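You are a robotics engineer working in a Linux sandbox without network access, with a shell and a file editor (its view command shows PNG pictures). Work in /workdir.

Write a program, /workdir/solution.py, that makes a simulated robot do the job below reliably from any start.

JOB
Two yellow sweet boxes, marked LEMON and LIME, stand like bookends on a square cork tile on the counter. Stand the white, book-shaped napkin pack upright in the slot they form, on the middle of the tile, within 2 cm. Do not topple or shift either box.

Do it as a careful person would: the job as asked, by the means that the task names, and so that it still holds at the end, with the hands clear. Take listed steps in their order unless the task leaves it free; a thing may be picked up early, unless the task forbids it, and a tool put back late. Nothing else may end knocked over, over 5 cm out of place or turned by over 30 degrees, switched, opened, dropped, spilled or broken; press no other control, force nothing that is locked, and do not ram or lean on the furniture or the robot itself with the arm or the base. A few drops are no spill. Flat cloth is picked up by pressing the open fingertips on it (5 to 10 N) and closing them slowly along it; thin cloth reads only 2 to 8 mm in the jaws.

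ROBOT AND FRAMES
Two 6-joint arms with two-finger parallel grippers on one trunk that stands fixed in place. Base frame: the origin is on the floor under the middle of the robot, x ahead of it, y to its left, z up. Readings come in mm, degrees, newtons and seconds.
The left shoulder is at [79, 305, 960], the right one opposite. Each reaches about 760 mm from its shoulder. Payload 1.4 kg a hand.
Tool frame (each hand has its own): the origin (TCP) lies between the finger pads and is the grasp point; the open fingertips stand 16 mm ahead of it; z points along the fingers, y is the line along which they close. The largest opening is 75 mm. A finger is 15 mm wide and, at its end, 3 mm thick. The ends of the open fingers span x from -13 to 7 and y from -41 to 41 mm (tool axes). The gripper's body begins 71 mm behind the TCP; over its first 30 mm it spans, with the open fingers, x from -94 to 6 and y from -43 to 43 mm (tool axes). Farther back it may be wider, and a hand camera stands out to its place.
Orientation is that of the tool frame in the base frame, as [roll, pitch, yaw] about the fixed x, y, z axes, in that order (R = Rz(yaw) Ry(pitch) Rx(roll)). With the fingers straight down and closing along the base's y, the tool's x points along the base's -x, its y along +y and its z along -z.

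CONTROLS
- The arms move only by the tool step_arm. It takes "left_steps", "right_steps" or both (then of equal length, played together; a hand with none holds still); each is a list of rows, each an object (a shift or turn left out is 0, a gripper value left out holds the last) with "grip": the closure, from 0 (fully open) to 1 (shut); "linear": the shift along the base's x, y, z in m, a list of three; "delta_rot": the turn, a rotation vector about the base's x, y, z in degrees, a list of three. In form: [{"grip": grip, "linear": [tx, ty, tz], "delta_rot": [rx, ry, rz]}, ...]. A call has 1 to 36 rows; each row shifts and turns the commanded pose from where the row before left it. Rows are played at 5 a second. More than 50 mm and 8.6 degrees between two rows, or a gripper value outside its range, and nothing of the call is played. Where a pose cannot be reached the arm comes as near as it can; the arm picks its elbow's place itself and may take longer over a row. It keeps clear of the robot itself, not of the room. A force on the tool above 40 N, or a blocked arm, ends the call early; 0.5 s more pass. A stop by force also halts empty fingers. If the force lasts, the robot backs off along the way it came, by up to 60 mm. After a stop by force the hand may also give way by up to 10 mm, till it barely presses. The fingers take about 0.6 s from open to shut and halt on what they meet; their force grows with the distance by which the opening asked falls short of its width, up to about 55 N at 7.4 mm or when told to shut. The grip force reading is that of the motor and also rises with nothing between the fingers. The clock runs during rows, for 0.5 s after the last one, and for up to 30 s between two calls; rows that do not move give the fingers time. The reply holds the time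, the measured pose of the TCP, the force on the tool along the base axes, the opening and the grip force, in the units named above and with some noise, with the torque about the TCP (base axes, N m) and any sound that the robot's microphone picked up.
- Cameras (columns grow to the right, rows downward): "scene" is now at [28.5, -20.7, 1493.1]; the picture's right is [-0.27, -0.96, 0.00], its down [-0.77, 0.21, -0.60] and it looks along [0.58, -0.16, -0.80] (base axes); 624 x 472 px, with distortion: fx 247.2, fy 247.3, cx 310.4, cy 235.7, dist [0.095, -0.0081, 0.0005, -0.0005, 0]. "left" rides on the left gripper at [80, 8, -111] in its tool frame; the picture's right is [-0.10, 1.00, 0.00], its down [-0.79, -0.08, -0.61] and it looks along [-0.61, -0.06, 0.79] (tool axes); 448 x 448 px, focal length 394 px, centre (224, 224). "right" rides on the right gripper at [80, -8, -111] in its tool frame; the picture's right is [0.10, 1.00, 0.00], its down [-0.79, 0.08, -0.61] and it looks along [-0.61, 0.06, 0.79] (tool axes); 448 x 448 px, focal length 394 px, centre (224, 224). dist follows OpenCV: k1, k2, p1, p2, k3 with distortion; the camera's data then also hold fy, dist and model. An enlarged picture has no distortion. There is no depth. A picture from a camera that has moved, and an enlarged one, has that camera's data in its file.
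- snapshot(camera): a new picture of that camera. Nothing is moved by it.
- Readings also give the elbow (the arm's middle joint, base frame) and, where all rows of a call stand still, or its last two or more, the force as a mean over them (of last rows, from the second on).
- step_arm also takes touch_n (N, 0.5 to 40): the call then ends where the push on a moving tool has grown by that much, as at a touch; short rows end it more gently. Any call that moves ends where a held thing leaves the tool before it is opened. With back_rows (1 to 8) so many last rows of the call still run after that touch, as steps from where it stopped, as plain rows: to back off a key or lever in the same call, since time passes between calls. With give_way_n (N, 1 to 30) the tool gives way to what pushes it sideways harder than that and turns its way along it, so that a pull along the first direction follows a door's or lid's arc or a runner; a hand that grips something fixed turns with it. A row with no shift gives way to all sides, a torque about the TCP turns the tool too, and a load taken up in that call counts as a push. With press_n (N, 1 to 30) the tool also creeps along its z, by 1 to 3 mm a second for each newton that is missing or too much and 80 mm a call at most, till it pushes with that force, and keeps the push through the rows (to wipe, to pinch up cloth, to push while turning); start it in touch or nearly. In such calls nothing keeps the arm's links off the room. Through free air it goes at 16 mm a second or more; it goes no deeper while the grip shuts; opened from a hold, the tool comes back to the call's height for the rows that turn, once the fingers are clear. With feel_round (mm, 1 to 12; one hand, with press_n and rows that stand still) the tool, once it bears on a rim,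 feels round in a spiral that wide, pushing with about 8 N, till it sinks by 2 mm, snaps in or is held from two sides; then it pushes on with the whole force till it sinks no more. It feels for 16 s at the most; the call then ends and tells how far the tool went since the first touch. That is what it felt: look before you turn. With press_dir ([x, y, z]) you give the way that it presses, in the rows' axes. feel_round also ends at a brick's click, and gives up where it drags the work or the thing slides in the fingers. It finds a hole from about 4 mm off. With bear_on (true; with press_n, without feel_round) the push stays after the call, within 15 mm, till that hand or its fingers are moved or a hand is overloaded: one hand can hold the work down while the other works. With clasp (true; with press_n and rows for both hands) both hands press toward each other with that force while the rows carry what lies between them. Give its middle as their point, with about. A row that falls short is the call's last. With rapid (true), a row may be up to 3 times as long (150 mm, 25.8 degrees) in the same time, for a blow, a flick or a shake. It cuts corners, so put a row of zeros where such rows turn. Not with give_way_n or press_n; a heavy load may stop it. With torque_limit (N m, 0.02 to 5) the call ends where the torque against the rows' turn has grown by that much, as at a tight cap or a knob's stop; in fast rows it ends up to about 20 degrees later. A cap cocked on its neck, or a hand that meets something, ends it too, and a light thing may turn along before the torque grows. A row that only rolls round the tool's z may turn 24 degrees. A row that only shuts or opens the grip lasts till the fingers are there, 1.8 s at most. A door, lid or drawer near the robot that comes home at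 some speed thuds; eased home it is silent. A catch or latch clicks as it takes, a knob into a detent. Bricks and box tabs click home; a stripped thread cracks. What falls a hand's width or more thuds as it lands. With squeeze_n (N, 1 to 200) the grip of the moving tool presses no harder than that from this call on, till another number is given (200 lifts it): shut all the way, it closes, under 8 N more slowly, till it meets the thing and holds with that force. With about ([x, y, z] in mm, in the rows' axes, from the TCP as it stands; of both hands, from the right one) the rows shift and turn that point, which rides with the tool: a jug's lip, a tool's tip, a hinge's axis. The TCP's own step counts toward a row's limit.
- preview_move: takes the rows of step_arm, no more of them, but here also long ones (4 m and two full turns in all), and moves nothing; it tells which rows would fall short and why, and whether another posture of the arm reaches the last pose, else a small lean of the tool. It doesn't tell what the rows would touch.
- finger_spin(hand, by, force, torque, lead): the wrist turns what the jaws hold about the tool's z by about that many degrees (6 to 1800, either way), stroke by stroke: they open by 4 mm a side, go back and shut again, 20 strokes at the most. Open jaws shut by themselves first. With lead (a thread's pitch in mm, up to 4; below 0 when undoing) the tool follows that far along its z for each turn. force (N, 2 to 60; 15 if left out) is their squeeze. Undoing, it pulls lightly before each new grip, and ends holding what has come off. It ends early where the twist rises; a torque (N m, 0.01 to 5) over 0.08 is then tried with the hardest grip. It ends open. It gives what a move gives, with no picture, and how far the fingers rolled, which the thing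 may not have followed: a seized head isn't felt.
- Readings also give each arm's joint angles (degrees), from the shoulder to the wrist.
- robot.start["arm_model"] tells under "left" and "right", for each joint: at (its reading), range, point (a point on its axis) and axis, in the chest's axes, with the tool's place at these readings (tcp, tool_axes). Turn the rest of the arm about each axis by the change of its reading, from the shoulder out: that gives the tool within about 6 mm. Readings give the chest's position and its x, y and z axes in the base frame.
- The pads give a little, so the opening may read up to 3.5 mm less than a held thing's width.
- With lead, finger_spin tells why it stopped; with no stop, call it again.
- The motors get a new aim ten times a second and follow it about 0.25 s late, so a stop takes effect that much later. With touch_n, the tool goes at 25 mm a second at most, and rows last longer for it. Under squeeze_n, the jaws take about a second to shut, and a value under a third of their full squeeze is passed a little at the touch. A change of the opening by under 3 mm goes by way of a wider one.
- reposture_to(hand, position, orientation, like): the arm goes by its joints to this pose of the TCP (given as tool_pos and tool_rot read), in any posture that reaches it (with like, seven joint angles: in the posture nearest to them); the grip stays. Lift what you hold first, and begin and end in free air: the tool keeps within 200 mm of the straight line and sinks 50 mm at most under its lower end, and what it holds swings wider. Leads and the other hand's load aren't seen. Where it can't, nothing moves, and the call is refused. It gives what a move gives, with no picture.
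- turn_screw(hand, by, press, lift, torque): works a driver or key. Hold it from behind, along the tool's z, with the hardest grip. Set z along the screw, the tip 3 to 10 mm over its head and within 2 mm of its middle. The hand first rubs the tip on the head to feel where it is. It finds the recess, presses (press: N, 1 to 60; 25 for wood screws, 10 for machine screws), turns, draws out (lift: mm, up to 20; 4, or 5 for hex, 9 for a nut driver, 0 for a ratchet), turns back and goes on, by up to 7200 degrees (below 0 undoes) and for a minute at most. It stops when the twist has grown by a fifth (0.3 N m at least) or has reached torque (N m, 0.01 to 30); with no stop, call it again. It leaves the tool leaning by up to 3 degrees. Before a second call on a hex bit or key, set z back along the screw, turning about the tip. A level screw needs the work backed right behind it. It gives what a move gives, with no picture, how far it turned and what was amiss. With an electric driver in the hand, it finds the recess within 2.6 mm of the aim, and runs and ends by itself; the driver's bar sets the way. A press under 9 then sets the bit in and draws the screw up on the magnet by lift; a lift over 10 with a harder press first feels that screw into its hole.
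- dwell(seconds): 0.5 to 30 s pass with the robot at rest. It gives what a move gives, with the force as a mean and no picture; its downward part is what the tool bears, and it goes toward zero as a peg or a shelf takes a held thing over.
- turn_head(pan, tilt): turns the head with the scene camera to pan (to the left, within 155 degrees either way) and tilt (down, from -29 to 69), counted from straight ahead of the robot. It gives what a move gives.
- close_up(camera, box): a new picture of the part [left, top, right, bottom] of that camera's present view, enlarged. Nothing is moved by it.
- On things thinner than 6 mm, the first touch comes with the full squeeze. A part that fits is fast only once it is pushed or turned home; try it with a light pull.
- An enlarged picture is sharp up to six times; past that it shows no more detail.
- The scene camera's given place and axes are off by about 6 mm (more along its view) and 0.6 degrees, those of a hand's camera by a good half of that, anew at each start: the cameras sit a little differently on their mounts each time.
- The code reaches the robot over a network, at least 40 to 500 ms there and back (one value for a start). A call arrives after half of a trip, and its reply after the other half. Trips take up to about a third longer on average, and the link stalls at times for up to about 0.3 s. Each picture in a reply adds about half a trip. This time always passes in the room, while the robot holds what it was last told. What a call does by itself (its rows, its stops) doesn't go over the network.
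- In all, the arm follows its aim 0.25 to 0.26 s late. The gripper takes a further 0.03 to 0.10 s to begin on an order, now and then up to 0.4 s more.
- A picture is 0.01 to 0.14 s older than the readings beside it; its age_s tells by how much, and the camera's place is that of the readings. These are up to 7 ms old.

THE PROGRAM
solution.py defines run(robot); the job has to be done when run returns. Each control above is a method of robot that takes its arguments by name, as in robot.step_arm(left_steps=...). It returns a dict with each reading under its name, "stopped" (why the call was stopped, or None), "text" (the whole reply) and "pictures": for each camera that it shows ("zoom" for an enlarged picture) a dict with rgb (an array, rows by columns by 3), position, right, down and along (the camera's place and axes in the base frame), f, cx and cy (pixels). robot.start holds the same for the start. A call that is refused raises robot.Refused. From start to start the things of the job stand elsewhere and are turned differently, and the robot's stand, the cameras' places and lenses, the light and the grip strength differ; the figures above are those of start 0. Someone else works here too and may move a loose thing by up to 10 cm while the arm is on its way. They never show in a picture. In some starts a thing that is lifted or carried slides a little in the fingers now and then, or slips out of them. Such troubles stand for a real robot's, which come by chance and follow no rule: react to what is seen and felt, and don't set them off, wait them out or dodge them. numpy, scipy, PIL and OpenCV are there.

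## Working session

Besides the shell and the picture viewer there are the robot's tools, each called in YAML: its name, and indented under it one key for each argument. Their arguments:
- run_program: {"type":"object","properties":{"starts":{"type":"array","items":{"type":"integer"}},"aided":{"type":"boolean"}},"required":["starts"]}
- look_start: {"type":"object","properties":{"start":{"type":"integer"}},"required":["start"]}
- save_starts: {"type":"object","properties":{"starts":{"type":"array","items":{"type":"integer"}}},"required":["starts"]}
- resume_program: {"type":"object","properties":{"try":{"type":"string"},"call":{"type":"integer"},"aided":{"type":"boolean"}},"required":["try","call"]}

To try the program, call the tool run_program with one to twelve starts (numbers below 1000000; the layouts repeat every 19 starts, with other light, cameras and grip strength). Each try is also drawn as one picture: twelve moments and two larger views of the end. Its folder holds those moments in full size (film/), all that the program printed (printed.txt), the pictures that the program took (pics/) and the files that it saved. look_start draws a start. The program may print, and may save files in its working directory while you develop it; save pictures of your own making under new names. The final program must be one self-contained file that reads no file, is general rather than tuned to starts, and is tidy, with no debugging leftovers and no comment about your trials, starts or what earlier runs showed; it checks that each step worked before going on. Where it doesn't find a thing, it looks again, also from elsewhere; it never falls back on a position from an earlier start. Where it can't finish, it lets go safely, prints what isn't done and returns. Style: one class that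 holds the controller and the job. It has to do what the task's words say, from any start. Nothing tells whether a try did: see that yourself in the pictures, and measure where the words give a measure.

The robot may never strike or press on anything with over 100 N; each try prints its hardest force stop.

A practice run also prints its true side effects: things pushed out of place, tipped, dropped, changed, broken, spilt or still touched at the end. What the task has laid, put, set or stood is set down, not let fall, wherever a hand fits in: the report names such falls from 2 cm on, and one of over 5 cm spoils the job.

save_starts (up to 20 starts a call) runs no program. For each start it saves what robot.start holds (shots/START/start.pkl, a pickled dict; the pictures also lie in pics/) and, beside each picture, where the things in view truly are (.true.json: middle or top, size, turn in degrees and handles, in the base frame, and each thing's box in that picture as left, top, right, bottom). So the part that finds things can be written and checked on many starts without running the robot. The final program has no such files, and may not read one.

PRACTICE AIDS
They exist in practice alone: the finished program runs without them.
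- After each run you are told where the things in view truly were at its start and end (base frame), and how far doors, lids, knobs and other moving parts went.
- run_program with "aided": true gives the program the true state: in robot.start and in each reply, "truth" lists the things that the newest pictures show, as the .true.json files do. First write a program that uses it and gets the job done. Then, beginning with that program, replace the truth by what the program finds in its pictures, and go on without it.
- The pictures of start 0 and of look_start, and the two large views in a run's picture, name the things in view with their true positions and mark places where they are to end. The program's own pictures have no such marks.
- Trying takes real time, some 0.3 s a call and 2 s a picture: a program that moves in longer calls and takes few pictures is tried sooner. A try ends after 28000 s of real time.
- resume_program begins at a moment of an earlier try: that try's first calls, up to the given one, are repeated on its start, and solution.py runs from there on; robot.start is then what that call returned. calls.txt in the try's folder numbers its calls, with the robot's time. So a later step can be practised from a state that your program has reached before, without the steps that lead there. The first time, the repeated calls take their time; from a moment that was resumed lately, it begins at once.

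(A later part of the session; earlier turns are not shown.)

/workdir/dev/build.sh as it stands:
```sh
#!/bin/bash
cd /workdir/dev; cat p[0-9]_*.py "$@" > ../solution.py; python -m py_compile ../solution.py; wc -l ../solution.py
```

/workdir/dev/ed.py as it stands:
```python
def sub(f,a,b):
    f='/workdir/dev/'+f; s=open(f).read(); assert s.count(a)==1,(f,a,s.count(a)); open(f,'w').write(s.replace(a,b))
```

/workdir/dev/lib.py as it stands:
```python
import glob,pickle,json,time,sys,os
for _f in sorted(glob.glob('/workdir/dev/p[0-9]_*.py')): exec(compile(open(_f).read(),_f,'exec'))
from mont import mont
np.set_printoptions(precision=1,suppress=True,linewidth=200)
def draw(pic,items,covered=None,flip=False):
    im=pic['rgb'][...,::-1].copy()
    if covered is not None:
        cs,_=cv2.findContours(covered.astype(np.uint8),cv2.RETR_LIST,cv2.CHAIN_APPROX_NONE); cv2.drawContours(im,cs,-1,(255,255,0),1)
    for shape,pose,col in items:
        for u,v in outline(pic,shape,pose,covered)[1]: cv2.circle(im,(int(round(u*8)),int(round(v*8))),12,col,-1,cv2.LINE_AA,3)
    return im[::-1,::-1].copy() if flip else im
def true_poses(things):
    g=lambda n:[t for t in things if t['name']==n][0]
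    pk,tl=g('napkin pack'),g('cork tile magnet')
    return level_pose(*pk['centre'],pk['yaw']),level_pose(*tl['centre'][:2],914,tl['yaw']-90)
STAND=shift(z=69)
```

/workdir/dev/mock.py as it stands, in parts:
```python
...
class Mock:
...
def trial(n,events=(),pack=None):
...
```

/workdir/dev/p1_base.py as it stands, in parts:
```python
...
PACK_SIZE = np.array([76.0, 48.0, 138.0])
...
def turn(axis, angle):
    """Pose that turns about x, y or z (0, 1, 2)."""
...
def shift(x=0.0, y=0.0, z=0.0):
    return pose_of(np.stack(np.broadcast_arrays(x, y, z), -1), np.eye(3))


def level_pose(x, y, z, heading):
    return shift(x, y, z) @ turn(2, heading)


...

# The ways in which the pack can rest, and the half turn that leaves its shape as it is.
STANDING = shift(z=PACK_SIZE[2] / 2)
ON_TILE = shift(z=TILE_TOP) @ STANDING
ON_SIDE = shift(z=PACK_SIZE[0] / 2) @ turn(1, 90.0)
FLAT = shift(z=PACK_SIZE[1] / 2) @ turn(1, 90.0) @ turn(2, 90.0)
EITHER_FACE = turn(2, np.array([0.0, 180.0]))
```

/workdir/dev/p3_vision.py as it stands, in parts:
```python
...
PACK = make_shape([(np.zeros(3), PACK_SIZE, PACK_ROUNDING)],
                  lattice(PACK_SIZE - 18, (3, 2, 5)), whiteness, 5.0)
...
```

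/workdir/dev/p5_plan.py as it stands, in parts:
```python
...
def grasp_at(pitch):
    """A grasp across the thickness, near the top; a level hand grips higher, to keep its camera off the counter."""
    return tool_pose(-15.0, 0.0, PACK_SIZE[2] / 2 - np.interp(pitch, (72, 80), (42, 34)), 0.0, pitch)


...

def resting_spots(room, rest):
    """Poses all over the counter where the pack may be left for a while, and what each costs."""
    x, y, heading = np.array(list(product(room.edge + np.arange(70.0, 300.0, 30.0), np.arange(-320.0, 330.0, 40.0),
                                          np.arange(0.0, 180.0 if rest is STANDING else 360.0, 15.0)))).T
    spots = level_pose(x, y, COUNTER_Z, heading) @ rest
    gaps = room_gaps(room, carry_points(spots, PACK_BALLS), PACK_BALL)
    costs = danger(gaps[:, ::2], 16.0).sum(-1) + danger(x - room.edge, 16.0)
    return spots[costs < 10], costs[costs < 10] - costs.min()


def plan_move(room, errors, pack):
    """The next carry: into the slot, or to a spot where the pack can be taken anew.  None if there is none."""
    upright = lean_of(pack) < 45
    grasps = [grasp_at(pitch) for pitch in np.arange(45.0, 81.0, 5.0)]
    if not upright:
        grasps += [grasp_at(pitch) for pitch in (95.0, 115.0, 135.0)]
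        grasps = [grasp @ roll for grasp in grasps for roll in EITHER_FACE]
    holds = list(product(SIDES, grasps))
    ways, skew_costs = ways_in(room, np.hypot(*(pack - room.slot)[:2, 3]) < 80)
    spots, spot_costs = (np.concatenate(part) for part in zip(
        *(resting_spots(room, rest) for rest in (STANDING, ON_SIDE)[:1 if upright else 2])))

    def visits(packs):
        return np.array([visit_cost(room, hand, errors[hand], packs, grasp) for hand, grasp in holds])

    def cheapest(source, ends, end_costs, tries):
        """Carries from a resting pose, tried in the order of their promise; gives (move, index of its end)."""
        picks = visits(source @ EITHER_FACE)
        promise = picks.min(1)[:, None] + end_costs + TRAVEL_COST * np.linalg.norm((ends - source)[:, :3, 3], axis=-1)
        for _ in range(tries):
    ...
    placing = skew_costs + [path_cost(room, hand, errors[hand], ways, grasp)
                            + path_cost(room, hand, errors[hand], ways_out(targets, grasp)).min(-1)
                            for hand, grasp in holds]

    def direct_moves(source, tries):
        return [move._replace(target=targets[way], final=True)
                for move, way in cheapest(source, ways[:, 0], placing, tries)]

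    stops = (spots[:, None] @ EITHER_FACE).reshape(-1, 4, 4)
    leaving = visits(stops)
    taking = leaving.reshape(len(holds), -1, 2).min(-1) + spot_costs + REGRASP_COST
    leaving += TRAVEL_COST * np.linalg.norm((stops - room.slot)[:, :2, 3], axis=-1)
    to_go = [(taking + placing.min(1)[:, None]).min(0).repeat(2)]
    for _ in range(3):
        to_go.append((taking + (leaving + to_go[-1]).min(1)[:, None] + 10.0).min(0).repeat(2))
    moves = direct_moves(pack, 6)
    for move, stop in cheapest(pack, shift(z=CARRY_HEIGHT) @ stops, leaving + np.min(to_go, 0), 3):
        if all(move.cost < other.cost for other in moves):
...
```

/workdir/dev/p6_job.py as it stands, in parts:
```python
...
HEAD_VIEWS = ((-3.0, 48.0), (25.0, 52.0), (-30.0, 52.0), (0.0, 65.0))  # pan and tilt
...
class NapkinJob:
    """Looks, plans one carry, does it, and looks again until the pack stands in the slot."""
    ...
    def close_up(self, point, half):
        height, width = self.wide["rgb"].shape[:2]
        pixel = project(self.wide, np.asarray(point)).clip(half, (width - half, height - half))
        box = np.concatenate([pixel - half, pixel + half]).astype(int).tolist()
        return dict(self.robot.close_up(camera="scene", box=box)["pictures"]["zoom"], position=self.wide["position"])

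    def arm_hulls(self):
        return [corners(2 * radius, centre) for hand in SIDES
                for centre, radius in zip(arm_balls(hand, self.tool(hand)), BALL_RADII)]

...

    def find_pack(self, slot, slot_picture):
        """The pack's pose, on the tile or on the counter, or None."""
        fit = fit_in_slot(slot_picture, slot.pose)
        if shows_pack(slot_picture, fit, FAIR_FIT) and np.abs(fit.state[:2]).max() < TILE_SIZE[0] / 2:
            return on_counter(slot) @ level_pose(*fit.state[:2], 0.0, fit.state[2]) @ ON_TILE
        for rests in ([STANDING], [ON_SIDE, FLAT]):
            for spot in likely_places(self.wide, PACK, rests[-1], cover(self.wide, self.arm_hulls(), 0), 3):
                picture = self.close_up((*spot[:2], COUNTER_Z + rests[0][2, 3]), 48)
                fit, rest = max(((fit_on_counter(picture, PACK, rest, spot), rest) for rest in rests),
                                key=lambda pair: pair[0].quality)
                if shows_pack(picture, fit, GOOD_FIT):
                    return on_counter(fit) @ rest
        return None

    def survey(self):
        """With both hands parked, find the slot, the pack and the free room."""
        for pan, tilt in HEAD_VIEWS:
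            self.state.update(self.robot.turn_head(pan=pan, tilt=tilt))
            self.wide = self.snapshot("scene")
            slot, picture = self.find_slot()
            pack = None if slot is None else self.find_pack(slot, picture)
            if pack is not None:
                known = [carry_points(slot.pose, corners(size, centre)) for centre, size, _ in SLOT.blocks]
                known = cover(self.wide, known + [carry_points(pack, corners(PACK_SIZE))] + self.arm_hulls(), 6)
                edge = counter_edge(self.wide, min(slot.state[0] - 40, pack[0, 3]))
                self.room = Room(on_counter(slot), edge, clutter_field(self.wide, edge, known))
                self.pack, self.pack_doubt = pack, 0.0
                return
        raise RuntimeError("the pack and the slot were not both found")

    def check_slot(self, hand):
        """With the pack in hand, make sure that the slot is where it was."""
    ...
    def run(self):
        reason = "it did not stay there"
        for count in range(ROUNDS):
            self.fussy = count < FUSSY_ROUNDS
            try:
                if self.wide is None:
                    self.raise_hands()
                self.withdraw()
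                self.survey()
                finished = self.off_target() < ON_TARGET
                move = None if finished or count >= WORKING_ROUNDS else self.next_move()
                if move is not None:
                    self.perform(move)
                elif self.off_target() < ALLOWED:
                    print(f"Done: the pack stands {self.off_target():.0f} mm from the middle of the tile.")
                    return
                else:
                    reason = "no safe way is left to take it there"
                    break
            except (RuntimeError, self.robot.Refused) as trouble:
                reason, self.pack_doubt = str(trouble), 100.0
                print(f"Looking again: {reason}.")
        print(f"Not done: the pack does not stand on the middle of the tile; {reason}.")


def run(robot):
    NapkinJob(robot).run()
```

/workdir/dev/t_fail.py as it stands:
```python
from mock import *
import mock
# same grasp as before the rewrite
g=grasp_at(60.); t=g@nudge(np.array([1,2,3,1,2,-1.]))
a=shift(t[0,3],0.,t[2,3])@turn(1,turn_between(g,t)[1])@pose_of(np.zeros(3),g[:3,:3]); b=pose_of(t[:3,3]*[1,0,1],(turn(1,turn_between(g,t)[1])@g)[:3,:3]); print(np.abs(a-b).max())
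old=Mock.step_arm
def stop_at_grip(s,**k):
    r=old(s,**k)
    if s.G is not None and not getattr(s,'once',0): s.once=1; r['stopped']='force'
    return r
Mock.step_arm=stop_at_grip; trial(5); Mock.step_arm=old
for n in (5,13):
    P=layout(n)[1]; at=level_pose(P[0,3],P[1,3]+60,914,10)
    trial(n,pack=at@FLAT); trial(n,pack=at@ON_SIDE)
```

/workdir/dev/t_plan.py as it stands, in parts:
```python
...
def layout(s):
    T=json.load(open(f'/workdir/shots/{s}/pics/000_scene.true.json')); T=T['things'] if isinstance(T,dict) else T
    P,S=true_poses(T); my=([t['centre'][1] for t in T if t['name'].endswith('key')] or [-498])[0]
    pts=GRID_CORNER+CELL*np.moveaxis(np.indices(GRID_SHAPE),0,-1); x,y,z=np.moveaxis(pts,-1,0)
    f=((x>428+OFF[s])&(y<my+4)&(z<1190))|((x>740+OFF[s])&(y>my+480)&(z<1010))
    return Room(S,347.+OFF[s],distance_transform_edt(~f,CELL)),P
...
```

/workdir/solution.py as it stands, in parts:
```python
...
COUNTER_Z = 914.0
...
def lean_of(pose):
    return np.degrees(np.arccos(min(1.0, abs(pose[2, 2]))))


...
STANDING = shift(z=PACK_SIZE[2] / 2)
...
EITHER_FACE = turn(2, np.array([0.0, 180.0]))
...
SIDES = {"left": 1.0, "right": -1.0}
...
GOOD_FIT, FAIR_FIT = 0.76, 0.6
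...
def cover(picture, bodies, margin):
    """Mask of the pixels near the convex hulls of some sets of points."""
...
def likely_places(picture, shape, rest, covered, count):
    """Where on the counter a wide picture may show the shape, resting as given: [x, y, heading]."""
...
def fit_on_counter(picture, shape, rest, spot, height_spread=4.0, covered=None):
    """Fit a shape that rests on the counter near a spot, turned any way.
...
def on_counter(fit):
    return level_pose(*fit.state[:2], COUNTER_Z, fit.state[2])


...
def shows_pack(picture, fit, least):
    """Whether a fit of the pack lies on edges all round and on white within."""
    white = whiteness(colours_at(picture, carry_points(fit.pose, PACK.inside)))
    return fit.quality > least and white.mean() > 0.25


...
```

```bash
cd /workdir/dev; cat > t_side.py <<'E'
from mock import *
for n in (5,8,13):
    P=layout(n)[1]
    for hd in (10,55,100,145,190,235,280,325):
        print(hd,end=' '); trial(n,pack=level_pose(P[0,3],P[1,3]+60,914,hd)@ON_SIDE)
E
time python t_side.py 2>&1 | cut -c1-420
```

```text
10 5 | None | Not done: the pack does not stand on the middle of the tile; no safe way is left to take it there. | 7 | [999. 999. 999. 999.]
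55 5 | None | Not done: the pack does not stand on the middle of the tile; no safe way is left to take it there. | 7 | [999. 999. 999. 999.]
100 5 | None | Not done: the pack does not stand on the middle of the tile; no safe way is left to take it there. | 7 | [999. 999. 999. 999.]
145 5 | None | Not done: the pack does not stand on the middle of the tile; no safe way is left to take it there. | 7 | [999. 999. 999. 999.]
190 5 | None | Not done: the pack does not stand on the middle of the tile; no safe way is left to take it there. | 7 | [999. 999. 999. 999.]
235 5 | None | Not done: the pack does not stand on the middle of the tile; no safe way is left to take it there. | 7 | [999. 999. 999. 999.]
280 5 | None | Not done: the pack does not stand on the middle of the tile; no safe way is left to take it there. | 7 | [999. 999. 999. 999.]
325 5 | None | Not done: the pack does not stand on the middle of the tile; no safe way is left to take it there. | 7 | [999. 999. 999. 999.]
10 8 | None | Not done: the pack does not stand on the middle of the tile; no safe way is left to take it there. | 7 | [999. 999. 999. 999.]
55 8 | None | Not done: the pack does not stand on the middle of the tile; no safe way is left to take it there. | 7 | [999. 999. 999. 999.]
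100 8 | None | Not done: the pack does not stand on the middle of the tile; no safe way is left to take it there. | 7 | [999. 999. 999. 999.]
145 8 | None | Not done: the pack does not stand on the middle of the tile; no safe way is left to take it there. | 7 | [999. 999. 999. 999.]
190 8 | None | Not done: the pack does not stand on the middle of the tile; no safe way is left to take it there. | 7 | [999. 999. 999. 999.]
235 8 | None | Not done: the pack does not stand on the middle of the tile; no safe way is left to take it there. | 7 | [999. 999. 999. 999.]
280 8 | None | Not done: the pack does not stand on the middle of the tile; no safe way is left to take it there. | 7 | [999. 999. 999. 999.]
325 8 | None | Not done: the pack does not stand on the middle of the tile; no safe way is left to take it there. | 7 | [999. 999. 999. 999.]
10 13 | None | Not done: the pack does not stand on the middle of the tile; no safe way is left to take it there. | 7 | [999. 999. 999. 999.]
55 13 | None | Not done: the pack does not stand on the middle of the tile; no safe way is left to take it there. | 7 | [999. 999. 999. 999.]
100 13 | None | Not done: the pack does not stand on the middle of the tile; no safe way is left to take it there. | 7 | [999. 999. 999. 999.]
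145 13 | None | Not done: the pack does not stand on the middle of the tile; no safe way is left to take it there. | 7 | [999. 999. 999. 999.]
190 13 | None | Not done: the pack does not stand on the middle of the tile; no safe way is left to take it there. | 7 | [999. 999. 999. 999.]
235 13 | None | Not done: the pack does not stand on the middle of the tile; no safe way is left to take it there. | 7 | [999. 999. 999. 999.]
280 13 | None | Not done: the pack does not stand on the middle of the tile; no safe way is left to take it there. | 7 | [999. 999. 999. 999.]
325 13 | None | Not done: the pack does not stand on the middle of the tile; no safe way is left to take it there. | 7 | [999. 999. 999. 999.]
real	1m35.845s
user	1m34.867s
sys	0m0.353s
```

```bash
cd /workdir/dev; python - <<'E'
from ed import sub
f='p5_plan.py'
sub(f,'def resting_spots(room, rest):','def resting_spots(room):')
sub(f,'''np.arange(0.0, 180.0 if rest is STANDING else 360.0, 15.0)))).T
    spots = level_pose(x, y, COUNTER_Z, heading) @ rest
''','''np.arange(0.0, 180.0, 15.0)))).T
    spots = level_pose(x, y, COUNTER_Z, heading) @ STANDING
''')
sub(f,'''    upright = lean_of(pack) < 45
    grasps = [grasp_at(pitch) for pitch in np.arange(45.0, 81.0, 5.0)]
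    if not upright:
        grasps += [grasp_at(pitch) for pitch in (95.0, 115.0, 135.0)]
        grasps = [grasp @ roll for grasp in grasps for roll in EITHER_FACE]
    holds = list(product(SIDES, grasps))
''','''    holds = list(product(SIDES, map(grasp_at, np.arange(45.0, 81.0, 5.0))))
''')
sub(f,'''    spots, spot_costs = (np.concatenate(part) for part in zip(
        *(resting_spots(room, rest) for rest in (STANDING, ON_SIDE)[:1 if upright else 2])))
''','''    spots, spot_costs = resting_spots(room)
''')
sub(f,'''    stops = (spots[:, None] @ EITHER_FACE).reshape(-1, 4, 4)
''','''    # What it would cost to finish from each spot, with none to three more stops on the way.
    stops = (spots[:, None] @ EITHER_FACE).reshape(-1, 4, 4)
''')
sub('p6_job.py','''                self.survey()
                finished''','''                self.survey()
                if lean_of(self.pack) > 45:
                    reason = "it has fallen over"
                    break
                finished''')
E
./build.sh; awk 'length>120' ../solution.py; python t_fail.py 2>&1 | cut -c1-300; python mock.py | cut -c1-900; tail -36 ../solution.py
```

```text
1107 ../solution.py
0.0
5 |  16.4 r p55 FINAL hd 62 skew 0 far room 47 zmax 46 xmin 111 | Looking again: the right arm was stopped: force. |  16.4 r p55 FINAL hd 62 skew 0 far room 47 zmax 46 xmin 111 | Done: the pack stands 0 mm from the middle of the tile. | 53 | [ 13.  74. 167.  19.]
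5 | Not done: the pack does not stand on the middle of the tile; it has fallen over. | 7 | [999. 999. 999. 999.]
5 | Not done: the pack does not stand on the middle of the tile; it has fallen over. | 7 | [999. 999. 999. 999.]
13 | Not done: the pack does not stand on the middle of the tile; it has fallen over. | 7 | [999. 999. 999. 999.]
13 | Not done: the pack does not stand on the middle of the tile; it has fallen over. | 7 | [999. 999. 999. 999.]
2 |  19.7 l p50 stage [507.  80. 983.] hd 15 room 41 zmax 40 xmin 160 |  19.8 l p50 stage [507.  80. 983.] hd 15 room 41 zmax 40 xmin 160 | Looking again: the pack is not where it was. |  19.4 l p50 stage [507.  80. 983.] hd 15 room 41 zmax 40 xmin 160 | Looking again: the pack has slid too far in the fingers. |  19.4 l p50 stage [507.  80. 983.] hd 15 room 41 zmax 40 xmin 160 |  11.8 r p55 FINAL hd -8 skew 0 far room 55 zmax 46 xmin 160 |  11.9 r p55 FINAL hd -8 skew 0 far room 55 zmax 46 xmin 160 | Done: the pack stands 0 mm from the middle of the tile. | 91 | [ 15.  74. 124.  18.]
4 |  15.6 r p60 FINAL hd 35 skew -6 near room 40 zmax 46 xmin 80 |  15.7 r p60 FINAL hd 35 skew -6 near room 40 zmax 46 xmin 72 | Looking again: the right arm was stopped: force. |  16.5 r p60 FINAL hd 35 skew -6 near room 40 zmax 46 xmin 158 | Done: the pack stands 1 mm from the middle of the tile. | 69 | [15. 62. 42. 19.]
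15 |  31.4 r p65 FINAL hd -8 skew -90 far room 45 zmax 46 xmin 148 |  31.3 r p65 FINAL hd -8 skew -90 far room 45 zmax 46 xmin 148 | Done: the pack stands 2 mm from the middle of the tile. | 39 | [30. 49. 44. 19.]
        move = plan_move(self.room, self.error, self.pack)
        while move is not None and move.hand not in self.doubt:
            self.calibrate(move)
            move = plan_move(self.room, self.error, self.pack)
        return move

    def run(self):
        reason = "it did not stay there"
        for count in range(ROUNDS):
            self.fussy = count < FUSSY_ROUNDS
            try:
                if self.wide is None:
                    self.raise_hands()
                self.withdraw()
                self.survey()
                if lean_of(self.pack) > 45:
                    reason = "it has fallen over"
                    break
                finished = self.off_target() < ON_TARGET
                move = None if finished or count >= WORKING_ROUNDS else self.next_move()
                if move is not None:
                    self.perform(move)
                elif self.off_target() < ALLOWED:
                    print(f"Done: the pack stands {self.off_target():.0f} mm from the middle of the tile.")
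                    return
                else:
                    reason = "no safe way is left to take it there"
                    break
            except (RuntimeError, self.robot.Refused) as trouble:
                reason, self.pack_doubt = str(trouble), 100.0
                print(f"Looking again: {reason}.")
        print(f"Not done: the pack does not stand on the middle of the tile; {reason}.")


def run(robot):
    NapkinJob(robot).run()
```

```bash
cd /workdir; python - <<'E'
import glob,re,numpy as np
qs=[];ins=[];sl=[]
for f in sorted(glob.glob('runs/0*/out.txt')):
    if int(f[5:8])<8: continue
    t=open(f).read()
    for part in t.split('SURVEY\n')[1:]:
        L=[]
        for l in part.split('\n'):
            if not l.startswith('  '): break
            L.append(l)
        p=[float(m[1]) for l in L if (m:=re.search(r'(?:best_of|fit_on_counter) PACK q(\S+)',l))]
        s=[float(m[1]) for l in L if (m:=re.search(r'SLOT q(\S+)',l))]
        i=[float(m[1]) for l in L if (m:=re.search(r'in_slot PACK q(\S+)',l))]
        w=[float(l.split()[1]) for l in L if 'white' in l]
        if p: qs.append((max(p),w[-1] if w else None,max(i),f[5:17]))
        elif i: ins.append((max(i),w[-1] if w else None))
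        sl.append(max(s))
print(len(qs),sorted(qs)[:6]); print('white',sorted(q[1] for q in qs if q[1])[:5],'empty slot',sorted(q[2] for q in qs)[-5:]); print('in slot',len(ins),sorted(ins)[:5],sorted(x[1] for x in ins if x[1])[:4]); print('slot',sorted(sl)[:6])
E
for d in runs/013* runs/014*; do grep -c 'turn_head' $d/calls.txt | tr '\n' ' '; done; echo; grep -h turn_head runs/013*/calls.txt runs/014*/calls.txt | cut -d' ' -f3- | sort | uniq -c | sort -rn | head -3
```

```text
87 [(0.63, 0.73, 0.81, '010_start126'), (0.77, 0.79, 0.7, '011_start136'), (0.79, 0.99, 0.71, '008_start3/o'), (0.82, 0.77, 0.57, '011_start142'), (0.82, 0.91, 0.51, '010_start115'), (0.83, 0.64, 0.66, '011_start136')]
white [0.61, 0.62, 0.64, 0.64, 0.64] empty slot [0.69, 0.7, 0.71, 0.71, 0.81]
in slot 41 [(0.75, 0.5), (0.86, 0.97), (0.88, 0.76), (0.89, 0.65), (0.89, 0.74)] [0.5, 0.51, 0.55, 0.56]
slot [0.63, 0.68, 0.68, 0.68, 0.68, 0.68]
3 2 2 2 5 2 3 3 2 2 4 3 3 3 2 3 4 2 3 
     53 s turn_head
```

```bash
cd /workdir; python - <<'E'
import glob,re,numpy as np
R=[]
for f in sorted(glob.glob('runs/0*/out.txt')):
    if int(f[5:8])<8: continue
    t=open(f).read()
    for k,part in enumerate(t.split('SURVEY\n')[1:]):
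        L=[]
        for l in part.split('\n'):
            if not l.startswith('  '): break
            L.append(l)
        if not any(re.search(r'(best_of|fit_on_counter) PACK',l) for l in L): continue
        for a,b in zip(L,L[1:]):
            if 'in_slot' in a and 'white' in b:
                st=np.array(a.split('[')[-1].strip(' ]').split(),float); R.append((float(re.search(r' q(\S+)',a)[1]),float(b.split()[1]),st[:3].tolist(),re.search(r' n(\d+)',a)[1],f[5:17],k))
print(len(R))
for r in sorted(R)[::-1][:14]: print(r)
print()
for r in sorted(R,key=lambda r:-r[1])[:8]: print(r)
E
grep -A12 SURVEY runs/011_start136/out.txt | head -48 | cut -c1-150
```

```text
88
(0.81, 0.73, [-0.0, -5.4, -89.8], '56', '010_start126', 1)
(0.71, 0.0, [-28.8, -44.0, 4.2], '41', '008_start3/o', 0)
(0.71, 0.0, [-28.9, -44.0, 4.2], '41', '008_start3/o', 1)
(0.7, 0.0, [-27.2, -4.9, 25.9], '58', '011_start136', 1)
(0.69, 0.02, [31.8, 46.2, -83.1], '40', '010_start126', 0)
(0.68, 0.01, [-35.9, 32.2, -2.8], '45', '009_start107', 0)
(0.67, 0.74, [-0.2, -4.9, -82.3], '56', '010_start126', 1)
(0.66, 0.0, [-27.8, -45.7, 1.4], '40', '011_start136', 0)
(0.65, 0.05, [55.1, -27.7, 90.0], '55', '008_start2/o', 0)
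(0.64, 0.05, [55.1, -27.7, 90.0], '55', '008_start2/o', 1)
(0.62, 0.06, [57.4, -30.0, -90.3], '56', '010_start131', 1)
(0.62, 0.06, [57.4, -30.0, -90.3], '56', '010_start131', 0)
(0.59, 0.04, [59.9, -8.0, -82.5], '75', '009_start106', 0)
(0.59, 0.03, [7.0, -43.1, 65.8], '45', '011_start148', 0)

(0.67, 0.74, [-0.2, -4.9, -82.3], '56', '010_start126', 1)
(0.81, 0.73, [-0.0, -5.4, -89.8], '56', '010_start126', 1)
(0.53, 0.09, [-27.9, 57.9, -0.2], '46', '010_start128', 0)
(0.52, 0.09, [-27.9, 57.8, -0.2], '46', '010_start128', 1)
(0.5, 0.08, [29.0, 39.0, -50.6], '58', '009_start113', 0)
(0.56, 0.08, [41.0, -20.4, 0.9], '88', '015_start305', 1)
(0.55, 0.07, [60.0, 42.3, 88.7], '65', '011_start151', 0)
(0.54, 0.06, [17.4, -20.3, -49.8], '60', '009_start95/', 0)
SURVEY
  FIT[0] fit_on_counter SLOT q0.85 n244 [ 507.5 -266.3 -116.7  -13.7   -0.    -0. ]
  FIT[1] fit_in_slot PACK q0.66 n40 [-27.8 -45.7   1.4  -0.7   0.3   0. ]
  white 0.00
  FIT[2] fit_on_counter PACK q0.83 n88 [498.3 120.1   2.4  -1.2   0.2   0.2]
  white 0.64
PLAN slot [ 507.5 -266.3] -117 edge 295.534093374167 pack [498.3 120.1 983. ] 2 cost 23.1 left p50 final False to [485.5  40.  983. ] hd 0 via [ 485.5
CALIBRATE
  route cost 3.0 len 519
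  #9 t22 l n15 [ 351.3 -120.8 1031.5] lag [-0.5  2.9  1.3] trim [0. 0. 0. 0. 0. 0.] F [-4.  8. -4.] w 74.9 TRUE [506. 115. 983.] yaw -180.0 tilt 0 
  FIT[3] sight SLOT q0.81 n196 [-0.1 -0.4  0.3  0.7  0.1  0.8  0.8  0.1 -0.6 -4.1  6.7 -0.1  0.   0.   0. ]
  route cost 0.6 len 22
  #11 t24 l n1 [ 368.5 -117.4 1027.9] lag [-0.6 -0.2  7.5] trim [0. 0. 0. 0. 0. 0.] F [ 1. -4.  3.] w 74.9 TRUE [506. 115. 983.] yaw -180.0 tilt 0 
--
SURVEY
  FIT[10] fit_on_counter SLOT q0.86 n244 [ 507.9 -266.5 -116.7  -14.     0.    -0. ]
  FIT[11] fit_in_slot PACK q0.70 n58 [-27.2  -4.9  25.9  -0.3   0.   -0.2]
  white 0.00
  FIT[12] fit_on_counter PACK q0.77 n88 [489.2  37.3 180.   -7.2  -0.3   0. ]
  white 0.79
PLAN slot [ 507.9 -266.5] -117 edge 295.8915452134592 pack [489.2  37.3 983. ] -180 cost 15.7 right p55 final True to [ 507.3 -266.2  999. ] hd 57 via
CALIBRATE
  route cost 2.1 len 229
  #40 t73 r n12 [ 355.6 -333.5 1032.3] lag [-2.1  1.4 -2.5] trim [0. 0. 0. 0. 0. 0.] F [-3.  4. -4.] w 75.0 TRUE [489.  30. 983.] yaw 179.0 tilt 0 
  FIT[13] sight SLOT q0.86 n241 [ 0.   0.  -0.4  0.4  0.6  2.  -0.7 -0.1 -0.3  2.7 -1.4  0.4 -0.  -0.  -0. ]
  route cost 1.6 len 238
  #42 t77 r n12 [ 380.9 -183.3 1043.5] lag [-1.6  0.5 -2.2] trim [0. 0. 0. 0. 0. 0.] F [-3. -5. -5.] w 75.0 TRUE [489.  30. 983.] yaw 179.0 tilt 0 
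--
SURVEY
  FIT[27] fit_on_counter SLOT q0.79 n244 [ 509.8 -267.6 -116.7  -15.4    0.2   -0.1]
  FIT[28] fit_in_slot PACK q0.94 n63 [ 3.9  4.7 -7.6  0.3 -0.1 -0.2]
  white 0.63
```

```bash
cd /workdir/dev; python - <<'E'
from ed import sub
f='p6_job.py'
sub(f,'''    def find_pack(self, slot, slot_picture):
        """The pack's pose, on the tile or on the counter, or None."""
''','''    def find_pack(self, slot, slot_picture, least):
        """The pose of the pack, standing on the tile or on the counter, or None."""
''')
sub(f,'''        for rests in ([STANDING], [ON_SIDE, FLAT]):
            for spot in likely_places(self.wide, PACK, rests[-1], cover(self.wide, self.arm_hulls(), 0), 3):
                picture = self.close_up((*spot[:2], COUNTER_Z + rests[0][2, 3]), 48)
                fit, rest = max(((fit_on_counter(picture, PACK, rest, spot), rest) for rest in rests),
                                key=lambda pair: pair[0].quality)
                if shows_pack(picture, fit, GOOD_FIT):
                    return on_counter(fit) @ rest
''','''        for spot in likely_places(self.wide, PACK, STANDING, cover(self.wide, self.arm_hulls(), 0), 3):
            picture = self.close_up((*spot[:2], COUNTER_Z + STANDING[2, 3]), 48)
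            fit = fit_on_counter(picture, PACK, STANDING, spot)
            if shows_pack(picture, fit, least):
                return on_counter(fit) @ STANDING
''')
sub(f,'''        """With both hands parked, find the slot, the pack and the free room."""
        for pan, tilt in HEAD_VIEWS:
''','''        """With both hands parked, find the slot, the pack and the free room; False if no view shows them."""
        for least, (pan, tilt) in product((GOOD_FIT, (GOOD_FIT + FAIR_FIT) / 2), HEAD_VIEWS):
''')
sub(f,'self.find_pack(slot, picture)','self.find_pack(slot, picture, least)')
sub(f,'''                return
        raise RuntimeError("the pack and the slot were not both found")
''','''                return True
        return False
''')
sub(f,'''                self.survey()
                if lean_of(self.pack) > 45:
                    reason = "it has fallen over"
                    break
''','''                if not self.survey():
                    reason = "no view shows both the slot and the pack standing"
                    break
''')
sub(f,'the pack does not stand on the middle of the tile; {reason}','the pack is not seen standing on the middle of the tile; {reason}')
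sub('p1_base.py','''ON_SIDE = shift(z=PACK_SIZE[0] / 2) @ turn(1, 90.0)
FLAT = shift(z=PACK_SIZE[1] / 2) @ turn(1, 90.0) @ turn(2, 90.0)
''','')
sub('p1_base.py','# The ways in which the pack can rest, and the half turn','# The pack at rest on the counter and on the tile, and the half turn')
E
./build.sh; awk 'length>120' ../solution.py; grep -n 'ON_SIDE\|FLAT\|open(\|pickle\|truth' ../solution.py
cat > t_fail.py <<'E'
from mock import *
trial(5)
m=Mock(5); lib.print=print; NapkinJob.find_pack=lambda s,*a:None; import builtins; lib.print=builtins.print; NapkinJob(m).run(); print(m.n)
E
python t_fail.py | cut -c1-300; cp ../solution.py bak1/solution_016.py
```

```text
1102 ../solution.py
5 |  16.4 r p55 FINAL hd 62 skew 0 far room 47 zmax 46 xmin 111 | Done: the pack stands 0 mm from the middle of the tile. | 37 | [ 13.  74. 167.  19.]
Not done: the pack is not seen standing on the middle of the tile; no view shows both the slot and the pack standing.
21
```

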